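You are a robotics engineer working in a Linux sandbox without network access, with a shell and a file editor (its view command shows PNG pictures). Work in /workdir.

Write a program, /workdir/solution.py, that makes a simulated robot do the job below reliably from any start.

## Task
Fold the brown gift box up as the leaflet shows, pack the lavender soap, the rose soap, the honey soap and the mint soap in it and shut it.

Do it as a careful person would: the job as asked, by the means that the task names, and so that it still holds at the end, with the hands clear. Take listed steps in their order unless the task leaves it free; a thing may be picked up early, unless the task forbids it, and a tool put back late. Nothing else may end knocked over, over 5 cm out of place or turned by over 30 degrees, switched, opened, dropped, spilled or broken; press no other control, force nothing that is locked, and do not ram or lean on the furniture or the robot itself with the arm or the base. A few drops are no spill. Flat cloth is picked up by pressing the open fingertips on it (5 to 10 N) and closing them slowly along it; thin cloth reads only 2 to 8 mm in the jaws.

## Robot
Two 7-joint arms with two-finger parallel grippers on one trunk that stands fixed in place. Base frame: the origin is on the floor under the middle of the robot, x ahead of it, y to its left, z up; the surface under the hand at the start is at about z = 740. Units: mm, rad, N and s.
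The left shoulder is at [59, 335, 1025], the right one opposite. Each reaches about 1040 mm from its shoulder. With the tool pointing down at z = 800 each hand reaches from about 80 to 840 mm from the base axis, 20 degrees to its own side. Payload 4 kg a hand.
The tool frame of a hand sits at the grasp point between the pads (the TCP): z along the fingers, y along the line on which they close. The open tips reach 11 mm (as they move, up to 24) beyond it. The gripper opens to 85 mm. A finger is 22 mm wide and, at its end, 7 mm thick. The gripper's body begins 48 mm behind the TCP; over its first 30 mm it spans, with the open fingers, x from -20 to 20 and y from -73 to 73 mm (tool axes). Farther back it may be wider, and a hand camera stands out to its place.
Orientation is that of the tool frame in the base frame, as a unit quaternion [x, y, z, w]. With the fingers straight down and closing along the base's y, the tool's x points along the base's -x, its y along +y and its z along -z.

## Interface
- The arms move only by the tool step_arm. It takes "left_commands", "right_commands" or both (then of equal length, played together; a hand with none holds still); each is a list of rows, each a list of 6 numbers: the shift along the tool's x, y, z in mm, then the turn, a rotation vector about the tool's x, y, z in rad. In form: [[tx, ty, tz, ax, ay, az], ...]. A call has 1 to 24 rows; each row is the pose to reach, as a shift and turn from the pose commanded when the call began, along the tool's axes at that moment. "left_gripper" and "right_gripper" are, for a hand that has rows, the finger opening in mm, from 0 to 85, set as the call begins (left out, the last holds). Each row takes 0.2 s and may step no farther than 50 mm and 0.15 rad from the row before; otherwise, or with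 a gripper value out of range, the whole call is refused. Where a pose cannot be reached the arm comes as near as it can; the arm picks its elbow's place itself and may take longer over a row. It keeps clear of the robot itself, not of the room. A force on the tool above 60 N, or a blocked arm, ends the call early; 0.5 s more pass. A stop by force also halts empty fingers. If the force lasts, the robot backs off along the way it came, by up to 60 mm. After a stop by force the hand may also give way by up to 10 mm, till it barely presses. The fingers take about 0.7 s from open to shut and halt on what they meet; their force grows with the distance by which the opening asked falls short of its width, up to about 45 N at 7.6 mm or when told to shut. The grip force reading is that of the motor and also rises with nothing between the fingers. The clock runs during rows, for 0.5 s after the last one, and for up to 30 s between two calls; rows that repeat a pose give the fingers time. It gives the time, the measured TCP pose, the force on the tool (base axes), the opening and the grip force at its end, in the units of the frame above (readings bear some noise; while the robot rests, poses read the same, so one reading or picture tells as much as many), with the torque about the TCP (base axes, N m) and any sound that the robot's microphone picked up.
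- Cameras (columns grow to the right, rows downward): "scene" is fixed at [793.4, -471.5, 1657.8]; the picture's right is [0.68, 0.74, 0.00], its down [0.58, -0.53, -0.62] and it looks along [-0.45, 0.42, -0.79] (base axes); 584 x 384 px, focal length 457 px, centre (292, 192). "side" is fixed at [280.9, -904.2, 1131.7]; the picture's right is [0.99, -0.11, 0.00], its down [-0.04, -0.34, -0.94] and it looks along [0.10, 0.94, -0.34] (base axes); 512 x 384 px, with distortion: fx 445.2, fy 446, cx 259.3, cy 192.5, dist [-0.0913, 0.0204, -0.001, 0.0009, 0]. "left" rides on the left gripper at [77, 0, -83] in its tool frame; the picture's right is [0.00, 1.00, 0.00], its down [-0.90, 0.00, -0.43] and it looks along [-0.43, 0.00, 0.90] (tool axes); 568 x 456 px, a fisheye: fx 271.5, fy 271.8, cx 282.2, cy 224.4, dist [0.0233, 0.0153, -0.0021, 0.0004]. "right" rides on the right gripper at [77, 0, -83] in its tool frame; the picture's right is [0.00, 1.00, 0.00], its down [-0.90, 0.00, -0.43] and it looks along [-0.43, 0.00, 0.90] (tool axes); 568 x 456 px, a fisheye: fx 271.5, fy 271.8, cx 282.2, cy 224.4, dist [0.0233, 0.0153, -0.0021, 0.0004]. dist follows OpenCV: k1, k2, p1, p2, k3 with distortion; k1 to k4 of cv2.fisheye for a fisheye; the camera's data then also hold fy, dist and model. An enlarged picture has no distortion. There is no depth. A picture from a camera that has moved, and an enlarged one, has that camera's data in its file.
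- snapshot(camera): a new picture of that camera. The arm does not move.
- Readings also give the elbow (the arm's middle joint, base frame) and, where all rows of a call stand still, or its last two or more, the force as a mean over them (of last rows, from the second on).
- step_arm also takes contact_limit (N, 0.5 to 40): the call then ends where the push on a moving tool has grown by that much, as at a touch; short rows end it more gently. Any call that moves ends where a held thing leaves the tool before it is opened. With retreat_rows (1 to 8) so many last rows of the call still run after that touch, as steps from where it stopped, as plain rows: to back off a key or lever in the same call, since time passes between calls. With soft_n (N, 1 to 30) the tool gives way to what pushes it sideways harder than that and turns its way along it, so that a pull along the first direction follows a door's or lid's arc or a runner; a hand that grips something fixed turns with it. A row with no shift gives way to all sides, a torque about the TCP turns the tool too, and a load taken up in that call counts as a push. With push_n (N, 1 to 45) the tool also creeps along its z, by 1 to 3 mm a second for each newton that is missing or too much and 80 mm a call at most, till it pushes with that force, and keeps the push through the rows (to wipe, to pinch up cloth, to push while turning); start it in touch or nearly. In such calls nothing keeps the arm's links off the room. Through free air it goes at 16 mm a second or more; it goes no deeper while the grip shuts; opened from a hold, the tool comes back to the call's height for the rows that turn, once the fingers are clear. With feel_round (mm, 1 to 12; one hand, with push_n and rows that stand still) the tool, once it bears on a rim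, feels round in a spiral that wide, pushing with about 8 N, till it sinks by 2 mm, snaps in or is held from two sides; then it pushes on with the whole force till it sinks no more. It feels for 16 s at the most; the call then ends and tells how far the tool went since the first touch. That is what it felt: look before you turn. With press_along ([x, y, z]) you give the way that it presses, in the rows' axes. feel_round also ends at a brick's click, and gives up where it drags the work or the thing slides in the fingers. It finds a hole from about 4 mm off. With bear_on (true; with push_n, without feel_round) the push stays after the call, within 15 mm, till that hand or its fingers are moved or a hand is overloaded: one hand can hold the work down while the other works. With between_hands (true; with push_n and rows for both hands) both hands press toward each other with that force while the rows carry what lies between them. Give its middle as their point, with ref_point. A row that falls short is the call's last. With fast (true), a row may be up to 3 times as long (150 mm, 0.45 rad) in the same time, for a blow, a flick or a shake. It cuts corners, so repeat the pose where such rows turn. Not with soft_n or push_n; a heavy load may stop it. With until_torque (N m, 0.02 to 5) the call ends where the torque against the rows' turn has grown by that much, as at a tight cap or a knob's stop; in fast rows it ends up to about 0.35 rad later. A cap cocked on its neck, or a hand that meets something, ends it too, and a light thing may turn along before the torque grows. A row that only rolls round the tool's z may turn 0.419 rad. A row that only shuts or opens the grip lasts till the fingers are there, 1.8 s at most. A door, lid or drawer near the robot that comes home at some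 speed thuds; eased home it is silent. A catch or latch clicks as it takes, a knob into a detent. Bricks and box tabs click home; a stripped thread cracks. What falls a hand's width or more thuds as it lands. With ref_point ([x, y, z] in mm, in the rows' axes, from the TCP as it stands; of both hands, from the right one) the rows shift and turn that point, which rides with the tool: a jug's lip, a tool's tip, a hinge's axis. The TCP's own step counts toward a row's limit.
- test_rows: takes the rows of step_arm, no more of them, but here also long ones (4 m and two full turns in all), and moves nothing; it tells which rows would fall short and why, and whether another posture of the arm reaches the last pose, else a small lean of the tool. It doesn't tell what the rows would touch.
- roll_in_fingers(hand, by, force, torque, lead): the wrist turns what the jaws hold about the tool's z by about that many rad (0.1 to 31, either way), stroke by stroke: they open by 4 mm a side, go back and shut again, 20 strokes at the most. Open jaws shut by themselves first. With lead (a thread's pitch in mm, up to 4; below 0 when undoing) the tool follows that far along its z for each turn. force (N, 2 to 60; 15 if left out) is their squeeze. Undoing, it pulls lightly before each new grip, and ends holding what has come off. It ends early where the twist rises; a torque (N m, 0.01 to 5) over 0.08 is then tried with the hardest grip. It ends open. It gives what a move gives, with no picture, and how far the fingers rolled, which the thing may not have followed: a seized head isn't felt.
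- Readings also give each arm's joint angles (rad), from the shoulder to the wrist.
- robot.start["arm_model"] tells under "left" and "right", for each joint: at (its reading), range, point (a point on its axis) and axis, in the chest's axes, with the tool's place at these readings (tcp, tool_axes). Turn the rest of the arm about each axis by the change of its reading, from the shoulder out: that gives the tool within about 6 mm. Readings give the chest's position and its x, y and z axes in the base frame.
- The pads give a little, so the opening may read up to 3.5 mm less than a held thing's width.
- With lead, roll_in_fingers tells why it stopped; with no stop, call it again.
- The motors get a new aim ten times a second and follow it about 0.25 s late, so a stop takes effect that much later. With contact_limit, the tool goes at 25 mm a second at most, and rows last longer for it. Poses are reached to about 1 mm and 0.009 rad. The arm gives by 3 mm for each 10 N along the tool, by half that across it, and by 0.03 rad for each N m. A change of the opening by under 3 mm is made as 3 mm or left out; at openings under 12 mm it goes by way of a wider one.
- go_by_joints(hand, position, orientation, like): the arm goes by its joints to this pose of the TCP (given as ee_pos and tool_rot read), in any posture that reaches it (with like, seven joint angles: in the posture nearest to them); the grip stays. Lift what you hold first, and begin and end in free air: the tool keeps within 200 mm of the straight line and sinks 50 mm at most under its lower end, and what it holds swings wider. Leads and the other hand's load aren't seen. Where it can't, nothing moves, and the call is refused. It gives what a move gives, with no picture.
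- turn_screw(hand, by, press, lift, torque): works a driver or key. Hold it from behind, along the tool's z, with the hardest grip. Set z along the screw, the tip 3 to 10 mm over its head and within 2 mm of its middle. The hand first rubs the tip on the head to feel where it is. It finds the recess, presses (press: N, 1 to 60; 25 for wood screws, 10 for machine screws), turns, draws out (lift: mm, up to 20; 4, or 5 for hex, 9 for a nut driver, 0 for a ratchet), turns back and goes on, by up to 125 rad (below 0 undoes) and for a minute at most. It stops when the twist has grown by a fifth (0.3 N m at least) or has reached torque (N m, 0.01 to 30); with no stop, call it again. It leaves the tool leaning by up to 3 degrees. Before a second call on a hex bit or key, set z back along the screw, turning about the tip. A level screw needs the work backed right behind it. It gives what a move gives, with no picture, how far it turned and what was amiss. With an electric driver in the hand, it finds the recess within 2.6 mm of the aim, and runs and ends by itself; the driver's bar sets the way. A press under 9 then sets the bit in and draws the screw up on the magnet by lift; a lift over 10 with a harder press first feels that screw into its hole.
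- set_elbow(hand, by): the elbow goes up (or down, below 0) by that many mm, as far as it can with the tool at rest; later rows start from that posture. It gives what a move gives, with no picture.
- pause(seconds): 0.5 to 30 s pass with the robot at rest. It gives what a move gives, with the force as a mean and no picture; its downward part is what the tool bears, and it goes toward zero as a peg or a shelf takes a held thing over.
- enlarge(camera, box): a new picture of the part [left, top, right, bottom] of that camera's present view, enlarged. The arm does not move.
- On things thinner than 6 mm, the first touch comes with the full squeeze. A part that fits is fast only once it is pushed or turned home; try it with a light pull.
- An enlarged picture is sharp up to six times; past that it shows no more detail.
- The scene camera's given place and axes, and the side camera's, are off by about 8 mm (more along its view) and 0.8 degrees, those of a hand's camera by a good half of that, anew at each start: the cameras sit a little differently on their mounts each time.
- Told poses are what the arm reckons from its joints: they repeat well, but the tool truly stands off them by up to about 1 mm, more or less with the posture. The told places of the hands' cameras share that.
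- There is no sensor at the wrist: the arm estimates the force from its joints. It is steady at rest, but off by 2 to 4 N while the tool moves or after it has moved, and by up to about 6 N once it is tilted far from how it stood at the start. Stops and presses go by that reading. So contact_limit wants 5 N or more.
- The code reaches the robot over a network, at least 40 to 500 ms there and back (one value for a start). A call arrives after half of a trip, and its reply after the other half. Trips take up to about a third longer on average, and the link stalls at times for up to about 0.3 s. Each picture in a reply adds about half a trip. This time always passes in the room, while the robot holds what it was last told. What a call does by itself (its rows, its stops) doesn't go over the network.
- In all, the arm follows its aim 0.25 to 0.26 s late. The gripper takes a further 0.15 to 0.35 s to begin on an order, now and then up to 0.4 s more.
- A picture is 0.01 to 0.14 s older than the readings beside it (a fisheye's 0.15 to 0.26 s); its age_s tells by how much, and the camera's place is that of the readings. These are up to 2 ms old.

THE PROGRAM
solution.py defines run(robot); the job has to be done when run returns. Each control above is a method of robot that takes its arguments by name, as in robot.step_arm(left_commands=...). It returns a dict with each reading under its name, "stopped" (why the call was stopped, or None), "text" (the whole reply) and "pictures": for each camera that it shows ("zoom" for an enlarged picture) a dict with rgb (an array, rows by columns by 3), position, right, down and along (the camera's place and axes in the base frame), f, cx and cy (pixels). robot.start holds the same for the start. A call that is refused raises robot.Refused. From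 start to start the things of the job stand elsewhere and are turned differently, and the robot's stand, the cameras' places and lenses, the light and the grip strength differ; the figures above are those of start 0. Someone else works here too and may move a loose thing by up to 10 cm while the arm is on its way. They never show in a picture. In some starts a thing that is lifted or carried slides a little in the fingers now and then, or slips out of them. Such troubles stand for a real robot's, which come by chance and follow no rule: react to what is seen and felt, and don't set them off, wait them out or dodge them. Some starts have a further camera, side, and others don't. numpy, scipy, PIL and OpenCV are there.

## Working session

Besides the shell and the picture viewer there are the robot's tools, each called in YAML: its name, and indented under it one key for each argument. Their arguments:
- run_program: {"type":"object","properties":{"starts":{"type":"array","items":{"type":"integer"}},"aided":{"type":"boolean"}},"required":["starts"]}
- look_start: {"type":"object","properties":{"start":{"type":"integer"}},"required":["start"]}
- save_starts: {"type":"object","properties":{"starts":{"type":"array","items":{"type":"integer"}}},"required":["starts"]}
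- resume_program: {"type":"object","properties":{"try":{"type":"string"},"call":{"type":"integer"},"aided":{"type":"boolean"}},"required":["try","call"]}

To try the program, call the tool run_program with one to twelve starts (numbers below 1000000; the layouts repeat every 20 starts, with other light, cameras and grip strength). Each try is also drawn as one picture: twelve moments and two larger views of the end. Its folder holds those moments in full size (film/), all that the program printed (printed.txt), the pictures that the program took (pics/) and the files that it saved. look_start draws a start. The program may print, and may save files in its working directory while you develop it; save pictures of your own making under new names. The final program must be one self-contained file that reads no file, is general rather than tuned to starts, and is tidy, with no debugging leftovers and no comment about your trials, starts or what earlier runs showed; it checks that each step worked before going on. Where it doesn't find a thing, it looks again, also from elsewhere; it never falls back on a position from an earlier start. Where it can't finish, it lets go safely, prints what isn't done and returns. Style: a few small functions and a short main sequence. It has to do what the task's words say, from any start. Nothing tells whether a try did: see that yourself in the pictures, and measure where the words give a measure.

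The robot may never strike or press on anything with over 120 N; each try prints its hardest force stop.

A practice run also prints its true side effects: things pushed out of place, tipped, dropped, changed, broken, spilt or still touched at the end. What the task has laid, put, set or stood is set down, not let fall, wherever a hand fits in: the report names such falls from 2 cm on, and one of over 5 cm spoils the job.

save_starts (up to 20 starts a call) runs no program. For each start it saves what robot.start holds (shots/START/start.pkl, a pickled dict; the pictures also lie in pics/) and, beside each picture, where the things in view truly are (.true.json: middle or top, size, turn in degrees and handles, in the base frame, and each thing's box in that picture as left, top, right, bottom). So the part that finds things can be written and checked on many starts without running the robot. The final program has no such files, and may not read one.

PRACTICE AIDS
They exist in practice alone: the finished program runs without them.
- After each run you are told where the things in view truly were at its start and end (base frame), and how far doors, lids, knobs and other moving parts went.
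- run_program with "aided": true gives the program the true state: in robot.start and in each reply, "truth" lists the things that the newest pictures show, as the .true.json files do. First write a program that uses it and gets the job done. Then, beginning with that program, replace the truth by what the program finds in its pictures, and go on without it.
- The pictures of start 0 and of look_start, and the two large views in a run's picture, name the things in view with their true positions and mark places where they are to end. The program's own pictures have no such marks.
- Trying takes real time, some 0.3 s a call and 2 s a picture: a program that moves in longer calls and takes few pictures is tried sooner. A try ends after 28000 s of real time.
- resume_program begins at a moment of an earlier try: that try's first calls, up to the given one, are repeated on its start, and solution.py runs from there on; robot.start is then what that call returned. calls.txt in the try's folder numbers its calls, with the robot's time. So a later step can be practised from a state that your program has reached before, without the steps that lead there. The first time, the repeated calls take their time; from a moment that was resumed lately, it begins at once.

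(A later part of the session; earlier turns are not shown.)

```bash
cd /workdir && ls -la . dev runs | head -100 && cat dev/core.py
```

```text
.:
total 44
drwxr-xr-x  7 agent agent 4096 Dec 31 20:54 .
drwxr-xr-x 22 root  root  4096 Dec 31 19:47 ..
drwxr-xr-x  2 agent agent 4096 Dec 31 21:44 dev
drwxr-xr-x  2 agent agent 4096 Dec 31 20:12 pics
drwxr-xr-x 21 agent agent 4096 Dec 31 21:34 runs
drwxr-xr-x 22 agent agent 4096 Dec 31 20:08 shots
-rw-r--r--  1 agent agent 9187 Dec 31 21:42 solution.py
drwxr-xr-x  3 agent agent 4096 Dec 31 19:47 start0

dev:
total 1444
drwxr-xr-x 2 agent agent   4096 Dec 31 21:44 .
drwxr-xr-x 7 agent agent   4096 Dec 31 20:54 ..
-rw-r--r-- 1 agent agent   4471 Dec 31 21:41 core.py
-rw-r--r-- 1 agent agent    743 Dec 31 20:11 e1.py
-rw-r--r-- 1 agent agent   1697 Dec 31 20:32 e2.py
-rw-r--r-- 1 agent agent   1152 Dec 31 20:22 e3.py
-rw-r--r-- 1 agent agent   1139 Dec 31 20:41 e4.py
-rw-r--r-- 1 agent agent    975 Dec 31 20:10 geom.py
-rw-r--r-- 1 agent agent   1044 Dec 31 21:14 layouts.py
-rw-r--r-- 1 agent agent   3497 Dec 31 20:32 lib.py
-rw-r--r-- 1 agent agent    252 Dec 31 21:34 r1.py
-rw-r--r-- 1 agent agent    997 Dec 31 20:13 rect.py
-rw-r--r-- 1 agent agent 464327 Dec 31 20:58 s1.pkl
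-rw-r--r-- 1 agent agent 467315 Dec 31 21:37 s2.pkl
-rw-r--r-- 1 agent agent 438582 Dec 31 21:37 s3.pkl
-rw-r--r-- 1 agent agent  14180 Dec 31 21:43 sim.py
-rw-r--r-- 1 agent agent   4464 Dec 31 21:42 steps.py
-rw-r--r-- 1 agent agent    533 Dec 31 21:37 t1.py
-rw-r--r-- 1 agent agent    272 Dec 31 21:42 t2.py
-rw-r--r-- 1 agent agent   1209 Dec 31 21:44 t3.py
-rw-r--r-- 1 agent agent    405 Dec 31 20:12 tile.py
-rw-r--r-- 1 agent agent    840 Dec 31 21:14 tops.py

runs:
total 84
drwxr-xr-x 21 agent agent 4096 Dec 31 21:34 .
drwxr-xr-x  7 agent agent 4096 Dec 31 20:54 ..
drwxr-xr-x  4 agent agent 4096 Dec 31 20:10 002_start17
drwxr-xr-x  4 agent agent 4096 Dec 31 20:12 003_start0
drwxr-xr-x  4 agent agent 4096 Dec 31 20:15 004_start0
drwxr-xr-x  4 agent agent 4096 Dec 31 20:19 005_start0
drwxr-xr-x  4 agent agent 4096 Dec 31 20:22 006_start0
drwxr-xr-x  4 agent agent 4096 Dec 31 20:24 007_start0
drwxr-xr-x  4 agent agent 4096 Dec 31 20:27 008_start0
drwxr-xr-x  4 agent agent 4096 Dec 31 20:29 009_start0
drwxr-xr-x  4 agent agent 4096 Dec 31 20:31 010_start0
drwxr-xr-x  4 agent agent 4096 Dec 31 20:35 011_start0
drwxr-xr-x  4 agent agent 4096 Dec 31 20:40 012_start0
drwxr-xr-x  4 agent agent 4096 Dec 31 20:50 013_start0
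drwxr-xr-x  4 agent agent 4096 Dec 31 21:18 014_start0
drwxr-xr-x  4 agent agent 4096 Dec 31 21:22 015_start0
drwxr-xr-x  3 agent agent 4096 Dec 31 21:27 016_start0
drwxr-xr-x  3 agent agent 4096 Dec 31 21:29 017_start0
drwxr-xr-x  3 agent agent 4096 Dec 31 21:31 018_start0
drwxr-xr-x  3 agent agent 4096 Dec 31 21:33 019_start0
drwxr-xr-x  3 agent agent 4096 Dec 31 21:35 020_start0
import numpy as np
from scipy.spatial.transform import Rotation as Rot
np.set_printoptions(precision=1, suppress=True, linewidth=200)
UP=np.array([0.,0,1]); DOWN=Rot.from_quat([0,1,0,0]); SPIN={'left':1,'right':-1}
def V(*a): return np.array(a,float)
def cs(a): return np.cos(np.radians(a)),np.sin(np.radians(a))
def tipz(g): return -33+np.sqrt(57.5**2-(g/2-5.5)**2)
def attitude(hand,turn,tilt): return Rot.from_rotvec(tilt)*Rot.from_euler('z',SPIN[hand]*turn,degrees=True)*DOWN
def split(hand,R):
    z=R.apply(UP); ax=np.cross(-UP,z); n=np.linalg.norm(ax)
    tilt=ax/n*np.arctan2(n,-z[2]) if n>1e-9 else np.zeros(3)
    x=(Rot.from_rotvec(-tilt)*R).apply([1,0,0])
    return (SPIN[hand]*np.degrees(np.arctan2(-x[1],-x[0]))+40)%360-40,tilt
class Arms:
    def __init__(s,robot):
        s.r=robot; s.truth={}; s.take(robot.start); s.cmd={h:s.pose(h) for h in SPIN}; s.heard=''
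    def take(s,rep):
        if 'left_ee_pos' in rep: s.last=rep
        for t in rep.get('truth') or []: s.truth[t['name'].replace('brown gift box ','')]=t
        return rep
    def pose(s,h): return np.array(s.last[h+'_ee_pos']),Rot.from_quat(s.last[h+'_tool_rot'])
    def force(s,h): return np.array(s.last[h+'_ft_force'])
    def dense(s,h,way,step):
        out=[]; p0,R0=s.cmd[h]
        for p,R in way:
            (a0,t0),(a1,t1)=split(h,R0),split(h,R)
            n=int(max(np.linalg.norm(p-p0)/step,(np.radians(abs(a1-a0))+np.linalg.norm(t1-t0))/0.14)-1e-6)+1
            out+=[(p0+(p-p0)*u,attitude(h,a0+(a1-a0)*u,t0+(t1-t0)*u)) for u in np.arange(1,n+1)/n]
            p0,R0=p,R
        return out
    def move(s,ways,step=40,grip={}):
        ways={h:s.dense(h,w,step) for h,w in ways.items()}; n=max(map(len,ways.values()))
        for w in ways.values(): w+=[w[-1]]*(n-len(w))
        for i in range(0,n,24):
            a={h+'_gripper':float(g) for h,g in grip.items() if i==0}
            for h,w in ways.items():
                p0,R0=s.cmd[h]; a[h+'_commands']=[np.r_[R0.inv().apply(p-p0),(R0.inv()*R).as_rotvec()].tolist() for p,R in w[i:i+24]]
            rep=s.take(s.r.step_arm(**a))
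            extra=[l for l in rep['text'].split('\n') if l and not l.startswith(('time','left_','right_','chest','left joints','right joints'))]
            if extra and type(s.r).__name__!='Sim': print('   NOTE',extra)
            for h,w in ways.items(): s.cmd[h]=s.pose(h) if rep['stopped'] or 'short' in ' '.join(extra) else w[i:i+24][-1]
            if rep['stopped']: break
    def go(s,h,*way,step=40,grip=None): s.move({h:list(way)},step,{} if grip is None else {h:grip})
    def pause(s,t): s.take(s.r.pause(seconds=t))
class Box:
    def __init__(s,x,y,yaw):
        c,n=cs(yaw); ey=V(-n,c,0); ex=V(c,n,0); s.flip=ex[0]>0
        s.o=V(x,y,740); s.B=np.column_stack([-ex if s.flip else ex,ey,UP]); s.skew=np.degrees(np.arctan2(-s.B[1,0],-s.B[0,0]))
        s.front,s.back=('right','left') if s.flip else ('left','right')
    def at(s,p): return s.o+s.B@np.asarray(p,float)
    def local(s,p): return s.B.T@(p-s.o)
    def pose(s,h,p,turn=270,lean=(0,0),gap=0,pad=None,corner=None):
        R=attitude(h,turn+SPIN[h]*s.skew,np.cross(UP,s.B@np.radians([*lean,0])))
        side=0 if pad is None else np.sign(R.apply([0,1,0])@(s.B@[*pad,0]))
        edge=0 if corner is None else np.sign(R.apply([1,0,0])@(s.B@[*corner,0]))
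        return s.at(p)-R.apply([11*edge,side*gap/2,tipz(gap)]),R
def true_box(a): t=a.truth['brown gift box']; return Box(*t['centre'][:2],t['yaw'])
SHORT={'right side':'Rs','left side':'Ls','right front ear':'Rfe','left front ear':'Lfe','right back ear':'Rbe','left back ear':'Lbe','front wall':'fw','wall top':'top','inner wall':'in','back wall':'bw','lid':'lid','right lid wing':'Rw','left lid wing':'Lw','lid flap':'flap'}
KEYS=None
def show(a,tag,keys=None,**kw):
    keys=keys or KEYS
    t=a.truth['brown gift box']; seen={x['name'].replace('brown gift box ','') for x in a.last.get('truth',[])}
    print(f"{a.last['time']:.0f}s",tag,' '.join(f"{v}={a.truth[k]['now']:.0f}{'' if k in seen else '?'}" for k,v in SHORT.items() if k in a.truth and (abs(a.truth[k]['now'])>2 if keys is None else v in keys.split())),
          '|',*np.round(t['centre'][:2]),t['yaw'],'tilt %s'%t['tilt'] if t['tilt']>1 else '','F',*[np.round(true_box(a).B.T@a.force(h)) for h in(true_box(a).front,true_box(a).back)],a.r.report() if type(a.r).__name__=='Sim' and VERB else '',flush=True)
    if type(a.r).__name__=='Sim' and DRAW: a.r.draw(tag,**kw)
VERB=DRAW=True
```

```bash
cd /workdir && cat dev/steps.py && cat dev/r1.py
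```

```text
def rise(a,h,z=110):
    p,R=a.cmd[h]; return V(p[0],p[1],max(p[2],740+z)),R
def park(a,b,h,y,turn=270,z=130):
    a.go(h,rise(a,h),b.pose(h,(0,y,z),turn))
def hold(a,b,h,xy,lean,press=10,turn=270):
    a.go(h,rise(a,h),b.pose(h,(*xy,90),turn,lean),grip=0); a.go(h,b.pose(h,(*xy,12),turn,lean)); a.go(h,b.pose(h,(*xy,4-press),turn,lean),step=5)
def plane(b,h,hinge,out,turn,gap,pad=1):
    """poses in the upright plane across a crease: u outward from the crease, z up, v along it"""
    out=V(*out); along=np.abs(out[::-1])
    return lambda u,z,lean=0,v=0,sway=0,gap=gap: b.pose(h,(*(V(*hinge)+u*out+v*along),z),turn,lean*out+sway*along,gap,pad*out)
def pry(a,h,at,L,top=40,bite=17,lean=8,release=True):
    a.go(h,rise(a,h),at(L+9,90,lean),grip=GAP); a.go(h,at(L+9,12,lean))
    a.go(h,at(L+9,-2,lean),step=5); a.go(h,at(L-bite,-2,lean),step=5); show(a,'bite')
    a.go(h,*[at(L*cs(t)[0]-bite,L*cs(t)[1]-1,lean) for t in np.linspace(0,top,5)[1:]],step=4); show(a,'lift')
    if release: a.go(h,at(L+9,L*.45,lean),step=8)
GAP=40
def crease(a,h,at,L,peak,v=0,sway=0,wait=8):
    k=dict(lean=15,v=v,sway=sway); r=L-10
    def arc(t):
        c,n=cs(t)
        return at(L*c,L*n-9,**k) if t<75 else at(r*c+1.5*n,3.5+r*n-1.5*c,**k)
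    a.go(h,at(L+12,30,**k),at(L+8,6,**k),step=15)
    a.go(h,*[arc(t) for t in[20,30,45,60,*range(80,peak-5,15),peak]],step=8); show(a,'over')
    a.pause(wait)
    a.go(h,*[arc(t) for t in range(peak-20,95,-20)],at(22,L-7,**k),at(28,100,**k),step=15); show(a,'done')
def sides(a):
    b=true_box(a); park(a,b,b.back,150); hold(a,b,b.front,(0,-12),(0,-26),12)
    for s in(1,-1):
        b=true_box(a); at=plane(b,b.back,(s*76.5,0),(s,0),270,GAP)
        a.go(b.back,rise(a,b.back),at(60,110,10,60))
        pry(a,b.back,at,51.5)
        b=true_box(a); at=plane(b,b.back,(s*76.5,0),(s,0),270,GAP)
        crease(a,b.back,at,51.5,137,45,15)
        a.go(b.back,at(0,120,0,90))
def ear(a,s,e):
    b=true_box(a); h=b.back if e>0 else b.front
    at=lambda x,y,z,gap: b.pose(h,(s*x,e*y,z),270,(0,e*5),gap,(-s,0))
    a.go(h,rise(a,h),at(118,112,90,0),grip=0)
    a.go(h,at(118,112,18,0),at(95,112,18,0),step=20)
    a.go(h,*[at(60,112,20,70)]*4,grip=70)
    a.go(h,at(47,102,20,70),at(44,88,20,70),at(48,62,20,70),step=10); show(a,'swept',el=60)
    a.go(h,*[at(70,62,18,9)]*6,grip=9); show(a,'pinch',el=60)
    a.go(h,*[at(60,62,20,40)]*3,at(60,62,90,40),grip=40); show(a,'ear',el=60)
    a.go(h,at(60,120,100,40))
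def ears(a):
    b=true_box(a)
    for s in(-1,1): ear(a,s,1)
    park(a,b,b.front,-170); hold(a,b,b.back,(0,25),(0,20),10)
    for s in(-1,1): ear(a,s,-1)
K=dict(az=0,el=15,at=(0,-60,60),scale=1.3)
def front_up(a,bite=9):
    b=true_box(a); h=b.front; L=107; hand=-1 if b.flip else 1
    def at(u,z,lean,roll=0,yaw=0,c=-1): return b.pose(h,(11*c,-81.6-u,z),180-SPIN[h]*hand*yaw,(roll,-lean),GAP,(0,-1),(c,0))
    a.go(h,rise(a,h),at(L+12,90,10,0,12),grip=GAP); a.go(h,at(L+12,12,10,0,12)); a.go(h,at(L+12,-2,10,0,12),step=5)
    k=dict(az=-50,el=10,at=(0,-180,20),scale=3)
    a.go(h,at(L-bite,-2,10,0,12),step=5); show(a,'bite',**k)
    a.go(h,at(L-bite,4,12,0,12),at(L-bite,12,20,27,16),step=4); show(a,'roll',**k)
    a.go(h,at(L-bite+3,12,25,27,-5),step=4); show(a,'yaw',**k)
    a.go(h,at(L-9,6,28,0,0),step=4); show(a,'level',**k)
    for t,r,l in((15,99,28),(30,97,28),(50,95,20),(70,92,10),(85,92,10)):
        a.go(h,at(r*cs(t)[0],r*cs(t)[1],l),step=10); show(a,f'up{t}',**K)
    a.go(h,at(40,88,10),at(105,70,10),step=20); show(a,'rel',**K)
def front_over(a):
    b=true_box(a); h=b.front; G=45; at=plane(b,h,(0,-81.6),(0,-1),180,G,-1)
    a.go(h,at(70,115),at(115,100),at(115,55),grip=G)
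    a.go(h,at(90,58),at(62,76),at(30,88),step=12); show(a,'up',**K)
    for seg in [[(0,90),(-15,88)],[(-30,80)],[(-27,68),(-27,58)],[(-29,40)],[(-30,18)]]:
        a.go(h,*[at(*p) for p in seg],step=6); show(a,str(seg[-1]),**K)
        if np.linalg.norm(a.force(h))>25: return
    for g in(30,18,13,8):
        a.go(h,*[at(-3.4-g/2,14,gap=g)]*2,grip=g); show(a,f'pinch{g} {a.last[h+"_finger_gap"]:.1f}',**K)
    a.go(h,*[at(-18,14,gap=30)]*3,grip=30); show(a,'open',**K)
def slide(a,b,goal,press=3):
    spots={b.front:(0,-60),b.back:(0,200)}
    on=lambda c,z: {h:[c.pose(h,(*p,z))] for h,p in spots.items()}
    a.move(on(b,90),grip={h:0 for h in spots}); show(a,'above'); a.move(on(b,10)); a.move(on(b,3-press),step=4); show(a,'press')
    a.move(on(goal,3-press),step=8); show(a,'slid'); a.move(on(goal,90),step=20)
def run(robot):
    global KEYS
    a=Arms(robot); a.pause(.5); b=true_box(a)
    park(a,b,b.front,-170,180); hold(a,b,b.back,(0,38),(0,35),9,180)
    KEYS='Rs Ls Rfe Lfe fw top in'
    front_up(a)
    if a.truth['front wall']['now']>20: front_over(a)
```

```bash
cd /workdir && cat dev/sim.py && cat dev/t3.py
```

```text
"""Own rough offline model of box + two floating hands, built from measurements. Mimics robot.step_arm."""
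import numpy as np, mujoco, cv2
from scipy.spatial.transform import Rotation as Rot
from scipy.spatial import ConvexHull
def tipz(g): return -33+np.sqrt(57.5**2-(g/2-5.5)**2)
def rect(x0,x1,y0,y1): return [(x0,y0),(x1,y0),(x1,y1),(x0,y1)]
P={'base':(None,None,None,rect(-76.5,76.5,-81.6,81.5),0)}
for s,n in((1,'right'),(-1,'left')):
    m=lambda pts:[(s*x,y) for x,y in pts]
    P[n+' side']=('base',(s*76.5,0),(0,-s),m(rect(76.5,128,-78.3,78.2)),157)
    P[n+' front ear']=(n+' side',(0,-78.3),(-1,0),m([(79.4,-78.3),(125.5,-78.3),(125.5,-119),(115.5,-138.5),(79.4,-138.5)]),46)
    P[n+' back ear']=(n+' side',(0,78.2),(1,0),m([(80,78.2),(125.5,78.2),(125.5,109),(116,129),(80,129)]),46)
P['front wall']=('base',(0,-81.6),(-1,0),rect(-78,78,-132.8,-81.6),153)
P['wall top']=('front wall',(0,-132.8),(-1,0),rect(-73.5,73.5,-139.6,-132.8),147)
P['inner wall']=('wall top',(0,-139.6),(-1,0),[(-73.5,-139.6),(73.5,-139.6),(71,-188.5),(-71,-188.5)],147)
P['back wall']=('base',(0,81.5),(1,0),rect(-76.5,76.5,81.5,132.5),153)
P['lid']=('back wall',(0,132.5),(1,0),rect(-72.5,72.5,132.5,285.6),145)
for s,n in((1,'right'),(-1,'left')):
    P[n+' lid wing']=('lid',(s*72,0),(0,-s),[(s*x,y) for x,y in[(72,137.5),(80,138.5),(90,144.5),(101,156.5),(109,170),(115.5,184),(115.5,260),(72,277)]],140)
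P['lid flap']=('lid',(0,285.6),(1,0),[(-67.5,285.6),(67.5,285.6),(56,328),(-56,328)],135)
def f(v): return ' '.join('%.6g'%x for x in np.ravel(v))
def hand_xml(h,bit,assets):
    c=f'contype="{bit}" conaffinity="1"'
    def mesh(name,pts): assets.append(f'<mesh name="{h}{name}" vertex="{f(np.array(pts)/1e3)}"/>'); return f'<geom name="{h}:{name}" type="mesh" mesh="{h}{name}" {c} mass="0.02"/>'
    bx=lambda x,ys:[(sx*x,y,z) for sx in(-1,1) for y,z in ys]
    x=f'<body name="{h}" gravcomp="1"><freejoint name="{h}"/><inertial pos="0 0 0" mass="2" diaginertia=".02 .02 .02"/>'
    x+=mesh('palm',bx(20,[(-20,-58),(20,-58),(42,-80),(-42,-80)]))
    x+=f'<geom name="{h}:body" type="cylinder" size=".043" fromto="0 0 -.085 0 0 -.14" {c}/><geom name="{h}:wrist" type="cylinder" size=".047" fromto="0 0 -.12 0 0 -.33" {c}/>'
    x+=f'<geom name="{h}:cam" type="box" size=".018 .018 .018" pos=".085 0 -.1" euler="0 -25 0" {c}/><geom name="{h}:vis" type="box" size=".022 .045 .014" pos=".066 0 -.14" {c}/><geom name="{h}:block" type="box" size=".012 .018 .021" pos="-.056 0 -.113" {c}/>'
    for s in(1,-1):
        x+=f'<geom name="{h}:knuckle{s}" type="capsule" size=".011" fromto="0 {s*.03} -.083 0 {s*.054} -.072" {c}/>'
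        x+=f'<body name="{h}f{s}" gravcomp="1"><joint name="{h}y{s}" type="slide" axis="0 {s} 0" damping="60" armature="1"/><joint name="{h}z{s}" type="slide" axis="0 0 1" damping="100" armature="1"/>'
        m=lambda l:[(s*y,z) for y,z in l]
        x+=mesh(f'pad{s}',bx(11,m([(0,0),(6.3,0),(6.3,-37.5),(0,-37.5)])))
        x+=mesh(f'back{s}',bx(8,m([(6,-6),(11,-6),(13,-9),(13,-37.5),(6,-37.5)])))
        x+=mesh(f'fol{s}',bx(13.5,m([(3,-38),(13,-37),(31,-47),(30,-57),(3,-50)])))
        x+=mesh(f'link{s}',bx(19.5,m([(2,-43),(13,-43),(13,-70),(2,-70)])))
        x+=mesh(f'coup{s}',bx(8,m([(22,-52),(31,-47),(45,-72),(30,-78)])))+'</body>'
    return x+'</body>'
class Refused(Exception): pass
class Sim:
    Refused=Refused
    def __init__(s,ratio=0.545,relax=0.19,my=0.26,mu=0.5,mu_card=0.4,mu_table=0.35,centre=(520,71),yaw=173,soaps=(),err=(0,0,0),latch=True):
        s.ratio,s.relax,s.err,s.latch=ratio,relax,np.array(err,float),latch
        assets=[]
        def body(n):
            par,piv,ax,pts,L=P[n]; k=n.replace(' ','_')
            assets.append(f'<mesh name="{k}" vertex="{f([(x/1e3,y/1e3,z) for x,y in pts for z in(-.0015,.0015)])}"/>')
            x=f'<body name="{n}"'+(f' pos="{centre[0]/1e3} {centre[1]/1e3} .7415" euler="0 0 {yaw}"><freejoint name="box"/>' if par is None else
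               f'><joint name="{n}" pos="{piv[0]/1e3} {piv[1]/1e3} 0" axis="{ax[0]} {ax[1]} 0" range="-45 178" armature="2e-5" damping="{0.004*L/157}" frictionloss="{0.012*L/157}"/>')
            x+=f'<geom name="{n}" type="mesh" mesh="{k}" density="170" friction="{mu_card}" contype="1" conaffinity="1"/>'
            return x+''.join(body(c) for c in P if P[c][0]==n)+'</body>'
        w=body('base')+hand_xml('left',2,assets)+hand_xml('right',4,assets)
        for i,(x,y,a) in enumerate(soaps): w+=f'<body name="soap{i}" pos="{x/1e3} {y/1e3} .7535" euler="0 0 {a}"><freejoint/><geom name="soap{i}" type="box" size=".0275 .02 .0095" mass=".042" friction=".4"/></body>'
        act=''.join(f'<position joint="{h}y{k}" kp="12000" forcerange="-45 45"/><position joint="{h}z{k}" kp="50000"/>' for h in('left','right') for k in(1,-1))
        xml=f'''<mujoco><option timestep="0.001" integrator="implicitfast" cone="elliptic" impratio="10"><flag multiccd="enable"/></option>
<default><geom solref="0.003 1" solimp="0.99 0.999 0.0005" friction="{mu}"/></default><asset>{''.join(assets)}</asset>
<worldbody><geom name="table" type="plane" size="2 2 1" pos="0 0 .74" friction="{mu_table}" priority="1"/>{w}</worldbody><actuator>{act}</actuator></mujoco>'''
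        s.m=mujoco.MjModel.from_xml_string(xml); s.d=mujoco.MjData(s.m); m,d=s.m,s.d
        s.names=[n for n in P if n!='base']; s.jid=np.array([m.joint(n).id for n in s.names]); s.qa=m.jnt_qposadr[s.jid]
        s.My=np.array([P[n][4] for n in s.names])*my/157; s.peak=np.full(14,15.); s.held=np.zeros(14); s.locked=False
        s.cmd={'left':(np.array([494.,227,1042]),np.diag([-1.,1,-1])),'right':(np.array([530.,-116,1007]),np.diag([-1.,1,-1]))}
        s.gap={'left':85.,'right':85.}; s.gapcmd=dict(s.gap); s.F={h:np.zeros(3) for h in s.cmd}
        for h,(p,R) in s.cmd.items():
            d.joint(h).qpos[:]=np.r_[p/1e3,Rot.from_matrix(R).as_quat(scalar_first=True)]
            for k in(1,-1): d.joint(f'{h}y{k}').qpos=.0425; d.joint(f'{h}z{k}').qpos=.011
        s.hb={h:m.body(h).id for h in s.cmd}; s.touch={}; s.clear=99; s.frames=[]; s.maxF=0
        s.hg={h:[g for g in range(m.ngeom) if m.geom(g).name.startswith(h+':')] for h in s.cmd}
        mujoco.mj_forward(m,d); s.start=s.reply()
    def angles(s): return dict(zip(s.names,np.round(np.degrees(s.d.qpos[s.qa]),1).tolist()))
    def crease(s,dt):
        q=np.degrees(s.d.qpos[s.qa]); s.peak=np.maximum(s.peak,q)
        st=s.ratio*(s.peak-15); s.held=np.minimum(s.relax*(s.peak-st)*(s.peak>20),s.held+np.maximum(0,q-st-s.held)*dt/45)
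        s.m.jnt_stiffness[s.jid]=s.My*(.68+.32*np.exp(-np.maximum(0,s.peak-15)/10))/np.radians(s.peak-st); s.m.qpos_spring[s.qa]=np.radians(st+s.held)
        i=[s.names.index(n) for n in('front wall','wall top','inner wall')]
        if s.latch and not s.locked:
            tip=s.d.body('inner wall').xpos+s.d.body('inner wall').xmat.reshape(3,3)@[0,-.1885,0]
            t=s.d.body('base').xmat.reshape(3,3).T@(tip-s.d.body('base').xpos)*1e3
            if t[2]<4 and -78<t[1]<-73 and abs(q[i[0]]-90)<10: s.locked=True; s.sound='click'
        if s.locked: s.m.jnt_stiffness[s.jid[i]]=3; s.m.qpos_spring[s.qa[i]]=np.pi/2
    def tick(s,aim,n=4):
        m,d=s.m,s.d; dt=n*.001
        s.crease(dt)
        for k,h in enumerate(s.cmd):
            b=s.hb[h]; p,R=aim[h]; v=d.joint(h).qvel; Rc=d.xmat[b].reshape(3,3)
            F=(p+s.err-d.xpos[b]*1e3)*[1.3,1.8,3.3]; s.F[h]=-F; s.maxF=max(s.maxF,np.linalg.norm(F) if np.linalg.norm(v[:3])<.005 else 0)
            E=R@Rc.T; w=.5*np.array([E[2,1]-E[1,2],E[0,2]-E[2,0],E[1,0]-E[0,1]])
            d.xfrc_applied[b]=np.r_[F-v[:3]*[130,130,180],33*w-1.6*(Rc@v[3:])]
            s.gap[h]+=np.clip(s.gapcmd[h]-s.gap[h],-121*dt,121*dt)
            g=(d.joint(f'{h}y1').qpos[0]+d.joint(f'{h}y-1').qpos[0])*1e3
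            d.ctrl[4*k:4*k+4]=[max(s.gap[h],g-7.6)/2e3,tipz(np.clip(g,0,85))/1e3]*2
        mujoco.mj_step(m,d,n)
    def watch(s):
        m,d=s.m,s.d
        for i,c in enumerate(d.contact):
            a,b=sorted([m.geom(c.geom1).name,m.geom(c.geom2).name],key=lambda n:':' not in n)
            if ':' in a:
                fo=np.zeros(6); mujoco.mj_contactForce(m,d,i,fo); key=a.rstrip('-1')+'>'+b
                if fo[0]>0.2: s.touch[key]=max(s.touch.get(key,0),round(fo[0]))
        for a in s.hg['left']:
            near=np.linalg.norm(d.geom_xpos[s.hg['right']]-d.geom_xpos[a],axis=1)-m.geom_rbound[s.hg['right']]-m.geom_rbound[a]<s.clear/1e3
            for b in np.array(s.hg['right'])[near]:
                x=mujoco.mj_geomDistance(m,d,a,b,.1,None)*1e3
                if x<s.clear and x!=0: s.clear=x; s.pair=(m.geom(a).name,m.geom(b).name)
    def wait(s,t):
        for i in range(int(t/.004)):
            s.tick(s.cmd)
            if i%50==0: s.watch()
    def step_arm(s,left_commands=None,right_commands=None,left_gripper=None,right_gripper=None):
        rows={h:np.array([[0]*6]+r,float) for h,r in(('left',left_commands),('right',right_commands)) if r}
        for h,g in(('left',left_gripper),('right',right_gripper)):
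            if g is not None: s.gapcmd[h]=g
        for r in rows.values():
            assert len(r)<=25 and np.linalg.norm(np.diff(r[:,:3],axis=0),axis=1).max()<=50
        base=dict(s.cmd); s.sound=None
        for i in range(len(next(iter(rows.values())))-1):
            seg={}
            for h,r in rows.items():
                p,R=base[h]; Ra,Rb=[Rot.from_matrix(R)*Rot.from_rotvec(r[j,3:]) for j in(i,i+1)]; rv=(Ra.inv()*Rb).as_rotvec(); assert np.linalg.norm(rv)<=.1501
                u=np.arange(1,51)[:,None]/50; seg[h]=(p+(r[i,:3]+u*(r[i+1,:3]-r[i,:3]))@R.T,(Ra*Rot.from_rotvec(u*rv)).as_matrix())
            for k in range(50):
                for h in seg: s.cmd[h]=(seg[h][0][k],seg[h][1][k])
                s.tick(s.cmd)
                if k%25==0: s.watch()
        s.wait(.6); return s.reply()
    def pause(s,seconds): s.sound=None; s.wait(seconds); return s.reply()
    def reply(s):
        d=s.d; r={'stopped':None,'text':'sound: click' if getattr(s,'sound',None) else '','pictures':{},'time':d.time}
        for h,b in s.hb.items():
            r[h+'_ee_pos']=d.xpos[b]*1e3-s.err; r[h+'_tool_rot']=Rot.from_matrix(d.xmat[b].reshape(3,3)).as_quat(); r[h+'_ft_force']=s.F[h]
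            r[h+'_finger_gap']=(d.joint(f'{h}y1').qpos[0]+d.joint(f'{h}y-1').qpos[0])*1e3
        R=d.body('base').xmat.reshape(3,3)
        r['truth']=[{'name':'brown gift box','centre':np.round(d.body('base').xpos*1e3,1).tolist(),'yaw':round(float(np.degrees(np.arctan2(R[1,0],R[0,0]))),1),'tilt':round(float(np.degrees(np.arccos(min(1,R[2,2])))),1)}]+[{'name':'brown gift box '+n,'now':a} for n,a in s.angles().items()]
        return r
    def report(s):
        t=f"touch {s.touch} clear {s.clear:.0f} {getattr(s,'pair','') if s.clear<30 else ''}"; s.touch={}; s.clear=99; return t
    def draw(s,label='',az=30,el=35,at=(0,40,50),size=(400,320),scale=.85):
        m,d=s.m,s.d; Rb=d.body('base').xmat.reshape(3,3); yaw=np.arctan2(Rb[1,0],Rb[0,0]); a=np.radians(az)+yaw; e=np.radians(el)
        v=np.array([np.cos(a)*np.cos(e),np.sin(a)*np.cos(e),np.sin(e)]); r=np.array([-np.sin(a),np.cos(a),0]); u=np.cross(v,r); C=np.array([r,-u,v])
        o=np.r_[d.body('base').xpos[:2]*1e3,740]+Rot.from_euler('z',yaw).apply(at); im=np.full((size[1],size[0],3),(120,150,130),'u1'); zb=np.full(im.shape[:2],-1e9); ids=np.zeros(im.shape[:2],int)
        for g in range(1,m.ngeom):
            z=m.geom_size[g]; t=m.geom_type[g]
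            if t==7: k=m.geom_dataid[g]; pts=m.mesh_vert[m.mesh_vertadr[k]:][:m.mesh_vertnum[k]]
            elif t==6: pts=np.array([(i,j,k) for i in(-1,1) for j in(-1,1) for k in(-1,1)])*z
            else: pts=np.array([(z[0]*np.cos(w),z[0]*np.sin(w),k*z[1]) for w in np.arange(12)*np.pi/6 for k in(-1,1)])
            q=((pts@d.geom_xmat[g].reshape(3,3).T+d.geom_xpos[g])*1e3-o)@C.T*scale+[size[0]/2,size[1]/2,0]; H=ConvexHull(q); n=m.geom(g).name
            col=np.array((90,90,140) if n.startswith('left:') else (140,90,90) if ':' in n else (230,200,230) if 'soap' in n else (215,170,110))
            for tri,eq in zip(H.simplices,H.equations):
                if eq[2]<1e-3: continue
                mk=np.zeros(im.shape[:2],'u1'); cv2.fillConvexPoly(mk,np.round(q[tri,:2]).astype('i4'),1); y,x=np.nonzero(mk)
                zz=np.clip(-(eq[0]*x+eq[1]*y+eq[3])/eq[2],q[tri,2].min(),q[tri,2].max()); ok=zz>zb[y,x]; y,x=y[ok],x[ok]
                zb[y,x]=zz[ok]; ids[y,x]=g; im[y,x]=col*(.55+.45*abs(eq[:3]@[.4,-.6,.69]))
        im[1:][np.diff(ids,axis=0)!=0]//=2; im[:,1:][np.diff(ids,axis=1)!=0]//=2
        cv2.putText(im,label,(4,14),0,.5,(255,255,255)); s.frames.append(im)
    def save(s,name='pics/t.png',cols=4):
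        fr=s.frames+[0*s.frames[0]]*(-len(s.frames)%cols)
        cv2.imwrite(name,np.vstack([np.hstack(fr[i:i+cols]) for i in range(0,len(fr),cols)])[...,::-1]); s.frames=[]
def snapshot(s,a):
    import copy
    return copy.deepcopy({k:v for k,v in s.__dict__.items() if k not in('m','frames')}),copy.deepcopy({k:v for k,v in a.__dict__.items() if k!='r'})
def restore(s,a,snap):
    import copy
    s.__dict__.update(copy.deepcopy(snap[0])); a.__dict__.update(copy.deepcopy(snap[1]))
def preset(r,peaks,held=True):
    for n,p in peaks.items():
        for i,k in enumerate(r.names):
            if k.replace('right ','').replace('left ','')==n:
                r.peak[i]=p; st=r.ratio*(p-15); r.held[i]=r.relax*(p-st)*(1 if held and n in('side','lid wing','lid flap') else .2); r.d.qpos[r.qa[i]]=np.radians(st+r.held[i])
    mujoco.mj_forward(r.m,r.d)
def place(r,a,h,pose,gap):
    p,R=pose; r.cmd[h]=(p,R.as_matrix()); a.cmd[h]=pose; r.gap[h]=r.gapcmd[h]=gap
    r.d.joint(h).qpos[:]=np.r_[(p+r.err)/1e3,R.as_quat(scalar_first=True)]
    for k in(1,-1): r.d.joint(f'{h}y{k}').qpos=gap/2e3; r.d.joint(f'{h}z{k}').qpos=tipz(gap)/1e3
    mujoco.mj_forward(r.m,r.d)
def random_sim(seed,**kw):
    g=np.random.default_rng(seed); u=g.uniform
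    k=dict(ratio=u(.47,.62),my=u(.18,.32),mu=u(.45,.8),mu_card=u(.3,.6),mu_table=u(.4,.55),err=(u(-2,2),u(-2,2),u(-1,1)),centre=(450,60),yaw=180); k.update(kw)
    r=Sim(**k); r.My*=u(.98,1.02,14); r.desc=' '.join(f'{a}={np.round(k[a],2)}' for a in('ratio','my','mu','mu_card','err')); return r
import sys,multiprocessing as mp
from sim import *
exec(open('dev/core.py').read()); exec(open('dev/steps.py').read())
PATH=eval(sys.argv[1]); EAR=float(sys.argv[2]); G=55
def trial(seed):
    r=random_sim(seed); a=Arms(r); b=true_box(a); preset(r,{'side':128,'front ear':EAR,'back ear':168,'front wall':82})
    h=b.front; at=plane(b,h,(0,-81.6),(0,-1),180,G,-1)
    place(r,a,b.back,b.pose(b.back,(0,38,6),180,(0,35)),0); place(r,a,h,at(112,34,25),G); a.go(b.back,b.pose(b.back,(0,38,-5),180,(0,35)),step=10)
    log=[]
    def note():
        q=r.angles(); log.append('%2.0f/%3.0f/%2.0f/%2.0f/%2.0f'%tuple(q[k] for k in('right side','right front ear','front wall','wall top','inner wall')))
    note(); a.go(h,*[at(94*cs(t)[0]+13,94*cs(t)[1],l) for t,l in((25,25),(40,25),(55,15),(70,5),(85,0))],step=12); note()
    for seg in PATH: a.go(h,*[at(*p) for p in seg],step=6); note()
    for g in(30,18,8):
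        a.go(h,*[at(-3.4-g/2,14,gap=g)]*2,grip=g)
    note()
    F=max([v for k,v in r.touch.items() if k.startswith(h)])
    return f"{seed} {'OK ' if r.locked else 'BAD'} F{F:3} "+' | '.join(log)+f" clr {r.clear:.0f}"
with mp.Pool(2) as p:
    for l in p.imap(trial,range(int(sys.argv[3]))): print(l)
```

View /workdir/start0/pics/000_scene.png

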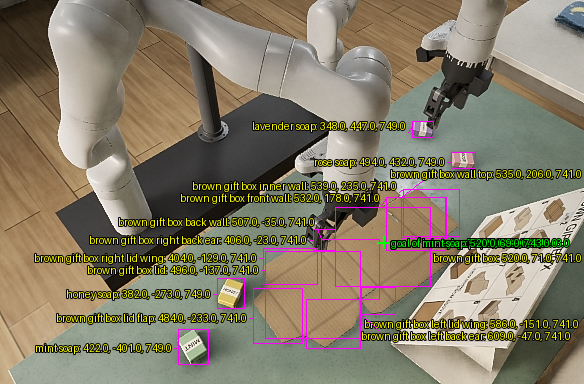

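```bash
cd /workdir && ls pics && ls runs/015_start0 runs/015_start0/film && cat runs/015_start0/printed.txt | head -60 && head -30 runs/015_start0/calls.txt && cat dev/layouts.py && cat dev/t1.py dev/t2.py
```

```text
leaf.png
scenes0.png
scenes1.png
t.png
runs/015_start0:
calls.txt
film
film.png
pics
printed.txt
solution.py

runs/015_start0/film:
00_0s.png
01_10s.png
02_21s.png
03_35s.png
04_53s.png
05_65s.png
06_78s.png
07_89s.png
08_100s.png
09_113s.png
10_127s.png
11_140s.png
8s above  | 520.0 71.0 173.0  F [ 1. -2.  3.] [-0. -1. -0.] 
10s press  | 520.0 71.0 173.0  F [ 3. -1.  7.] [ 2. -0.  7.] 
14s slid  | 455.0 103.0 177.0  F [-3.  1.  7.] [-2. -4.  6.] 
left [0.761, 0.506, 0.492, 1.948, -0.333, 0.766, -1.649]
right [0.972, 0.588, 0.585, 1.829, -0.419, 0.846, -1.752]
31s lift Rs=37 | 463.0 103.0 177.0  F [-2. -2. 28.] [8. 1. 3.] 
39s over Rs=134 | 463.0 103.0 177.0  F [-2. -2. 28.] [ 3. -2. -0.] 
50s done Rs=79 | 463.0 103.0 177.0  F [-2. -2. 28.] [-2. -1. -2.] 
62s lift Rs=79 Ls=43 | 457.0 102.0 176.0  F [ 3. -3. 30.] [-8.  0.  3.] 
69s over Rs=79 Ls=132 | 457.0 102.0 176.0  F [ 3. -3. 30.] [-3. -2.  2.] 
80s done Rs=79 Ls=79 | 457.0 102.0 176.0  F [ 3. -2. 29.] [-1. -2. -0.] 
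89s swept Rs=79 Ls=81 Lbe=131 | 457.0 102.0 176.0  F [ 3. -3. 30.] [ 1. -0. -1.] 
91s pinch Rs=79 Ls=89 Lbe=168 | 457.0 102.0 176.0  F [ 3. -3. 30.] [ 1. -3.  0.] 
93s ear Rs=79 Ls=73 Lbe=90 | 457.0 102.0 176.0  F [ 3. -3. 30.] [-0.  0. -2.] 
103s swept Rs=80 Ls=73 Rbe=131 Lbe=90 | 458.0 102.0 176.0  F [ 3. -2. 30.] [-2. -1. -0.] 
105s pinch Rs=89 Ls=73 Rbe=167 Lbe=90 | 458.0 102.0 176.0  F [ 3. -2. 30.] [ 0. -1. -3.] 
107s ear Rs=73 Ls=73 Rbe=92 Lbe=90 | 458.0 102.0 176.0  F [ 3. -2. 30.] [ 0. -1. -0.] 
122s swept Rs=73 Ls=81 Lfe=134 Rbe=91 Lbe=90 | 457.0 103.0 176.0  F [ 3. -2.  1.] [ 4.  3. 21.] 
124s pinch Rs=73 Ls=89 Lfe=169 Rbe=91 Lbe=90 | 458.0 103.0 176.0  F [ 1. -1.  3.] [ 4.  3. 21.] 
127s ear Rs=73 Ls=72 Lfe=90 Rbe=91 Lbe=90 | 458.0 103.0 176.0  F [-0. -1.  2.] [ 4.  3. 21.] 
136s swept Rs=81 Ls=72 Rfe=132 Lfe=90 Rbe=91 Lbe=90 | 458.0 104.0 176.0  F [-0. -1.  4.] [ 3.  2. 21.] 
138s pinch Rs=89 Ls=72 Rfe=168 Lfe=90 Rbe=91 Lbe=90 | 458.0 104.0 176.0  F [ 0. -1.  3.] [ 3.  2. 21.] 
139s ear Rs=73 Ls=72 Rfe=92 Lfe=90 Rbe=91 Lbe=90 | 458.0 104.0 176.0  F [-0.  0.  2.] [ 3.  2. 21.] 
left [0.557, 0.367, 0.443, 2.152, -0.391, 0.682, -1.335]
right [0.661, 0.808, 0.023, 1.716, -0.658, 0.461, -1.712]
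1 5.4 s step_arm
2 8.2 s step_arm
3 9.3 s step_arm
4 10.5 s step_arm
5 14.0 s step_arm
6 15.6 s step_arm
7 16.9 s step_arm
8 18.5 s step_arm
9 19.6 s step_arm
10 21.0 s step_arm
11 22.6 s step_arm
12 24.4 s step_arm
13 25.5 s step_arm
14 28.3 s step_arm
15 31.2 s step_arm
16 32.8 s step_arm
17 34.6 s step_arm
18 39.0 s step_arm
19 47.7 s pause
20 50.1 s step_arm
21 51.4 s step_arm
22 53.3 s step_arm
23 54.6 s step_arm
24 55.8 s step_arm
25 58.6 s step_arm
26 61.5 s step_arm
27 63.1 s step_arm
28 65.0 s step_arm
29 69.4 s step_arm
30 78.0 s pause
import json,glob,pickle,numpy as np
def layout(n):
    T={}
    for f in glob.glob(f'/workdir/shots/{n}/pics/*.true.json'):
        for t in json.load(open(f))['things']: T[t['name']]=t
    return T
if __name__=='__main__':
    exec(open('/workdir/dev/core.py').read())
    for n in range(20):
        T=layout(n); t=T['brown gift box']; b=Box(*t['centre'][:2],t['yaw']); s=pickle.load(open(f'/workdir/shots/{n}/start.pkl','rb'))
        sh={h:np.array(s['chest position'])+np.array(s['chest axes']).T@s['arm_model'][h]['point'][1] for h in SPIN}
        def d(h,p,lean):
            q,R=b.pose(h,p,270,lean); return round(np.linalg.norm(q-R.apply([0,0,310])-sh[h]))
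        print(n,t['centre'][:2],t['yaw'],np.round(sh['left']),'hold lid',d(b.front,(-30,175,0),(0,-26)),d(b.front,(0,245,0),(0,-26)),'far wing',d(b.back,(-110,200,0),(-10,0)),'far side',d(b.back,(-120,0,0),(-10,0)),
          'soaps',[tuple(int(v) for v in b.local(np.array(T[k]['centre']))[:2]) for k in T if 'soap' in k],[k for k in T if 'soap' not in k and 'box' not in k])
import time,pickle
from sim import *
exec(open('dev/core.py').read()); exec(open('dev/steps.py').read())
t=time.time(); r=Sim(ratio=.54); a=Arms(r); b=true_box(a); VERB=False
a.move({b.front:[b.pose(b.front,(0,-120,200))],b.back:[b.pose(b.back,(0,160,200))]})
DRAW=False; sides(a); ears(a); b=true_box(a)
park(a,b,b.front,-170,180); hold(a,b,b.back,(0,38),(0,35),9,180); KEYS='Rs Ls Rfe Lfe fw top in'; pickle.dump(snapshot(r,a),open('dev/s2.pkl','wb'))
front_up(a); pickle.dump(snapshot(r,a),open('dev/s3.pkl','wb')); front_over(a)
import time,pickle
from sim import *
exec(open('dev/core.py').read()); exec(open('dev/steps.py').read())
r=Sim(); a=Arms(r); restore(r,a,pickle.load(open('dev/s2.pkl','rb'))); b=true_box(a)
KEYS='Rs Ls Rfe Lfe fw top in'
DRAW=False; VERB=False; front_up(a); front_over(a)
```

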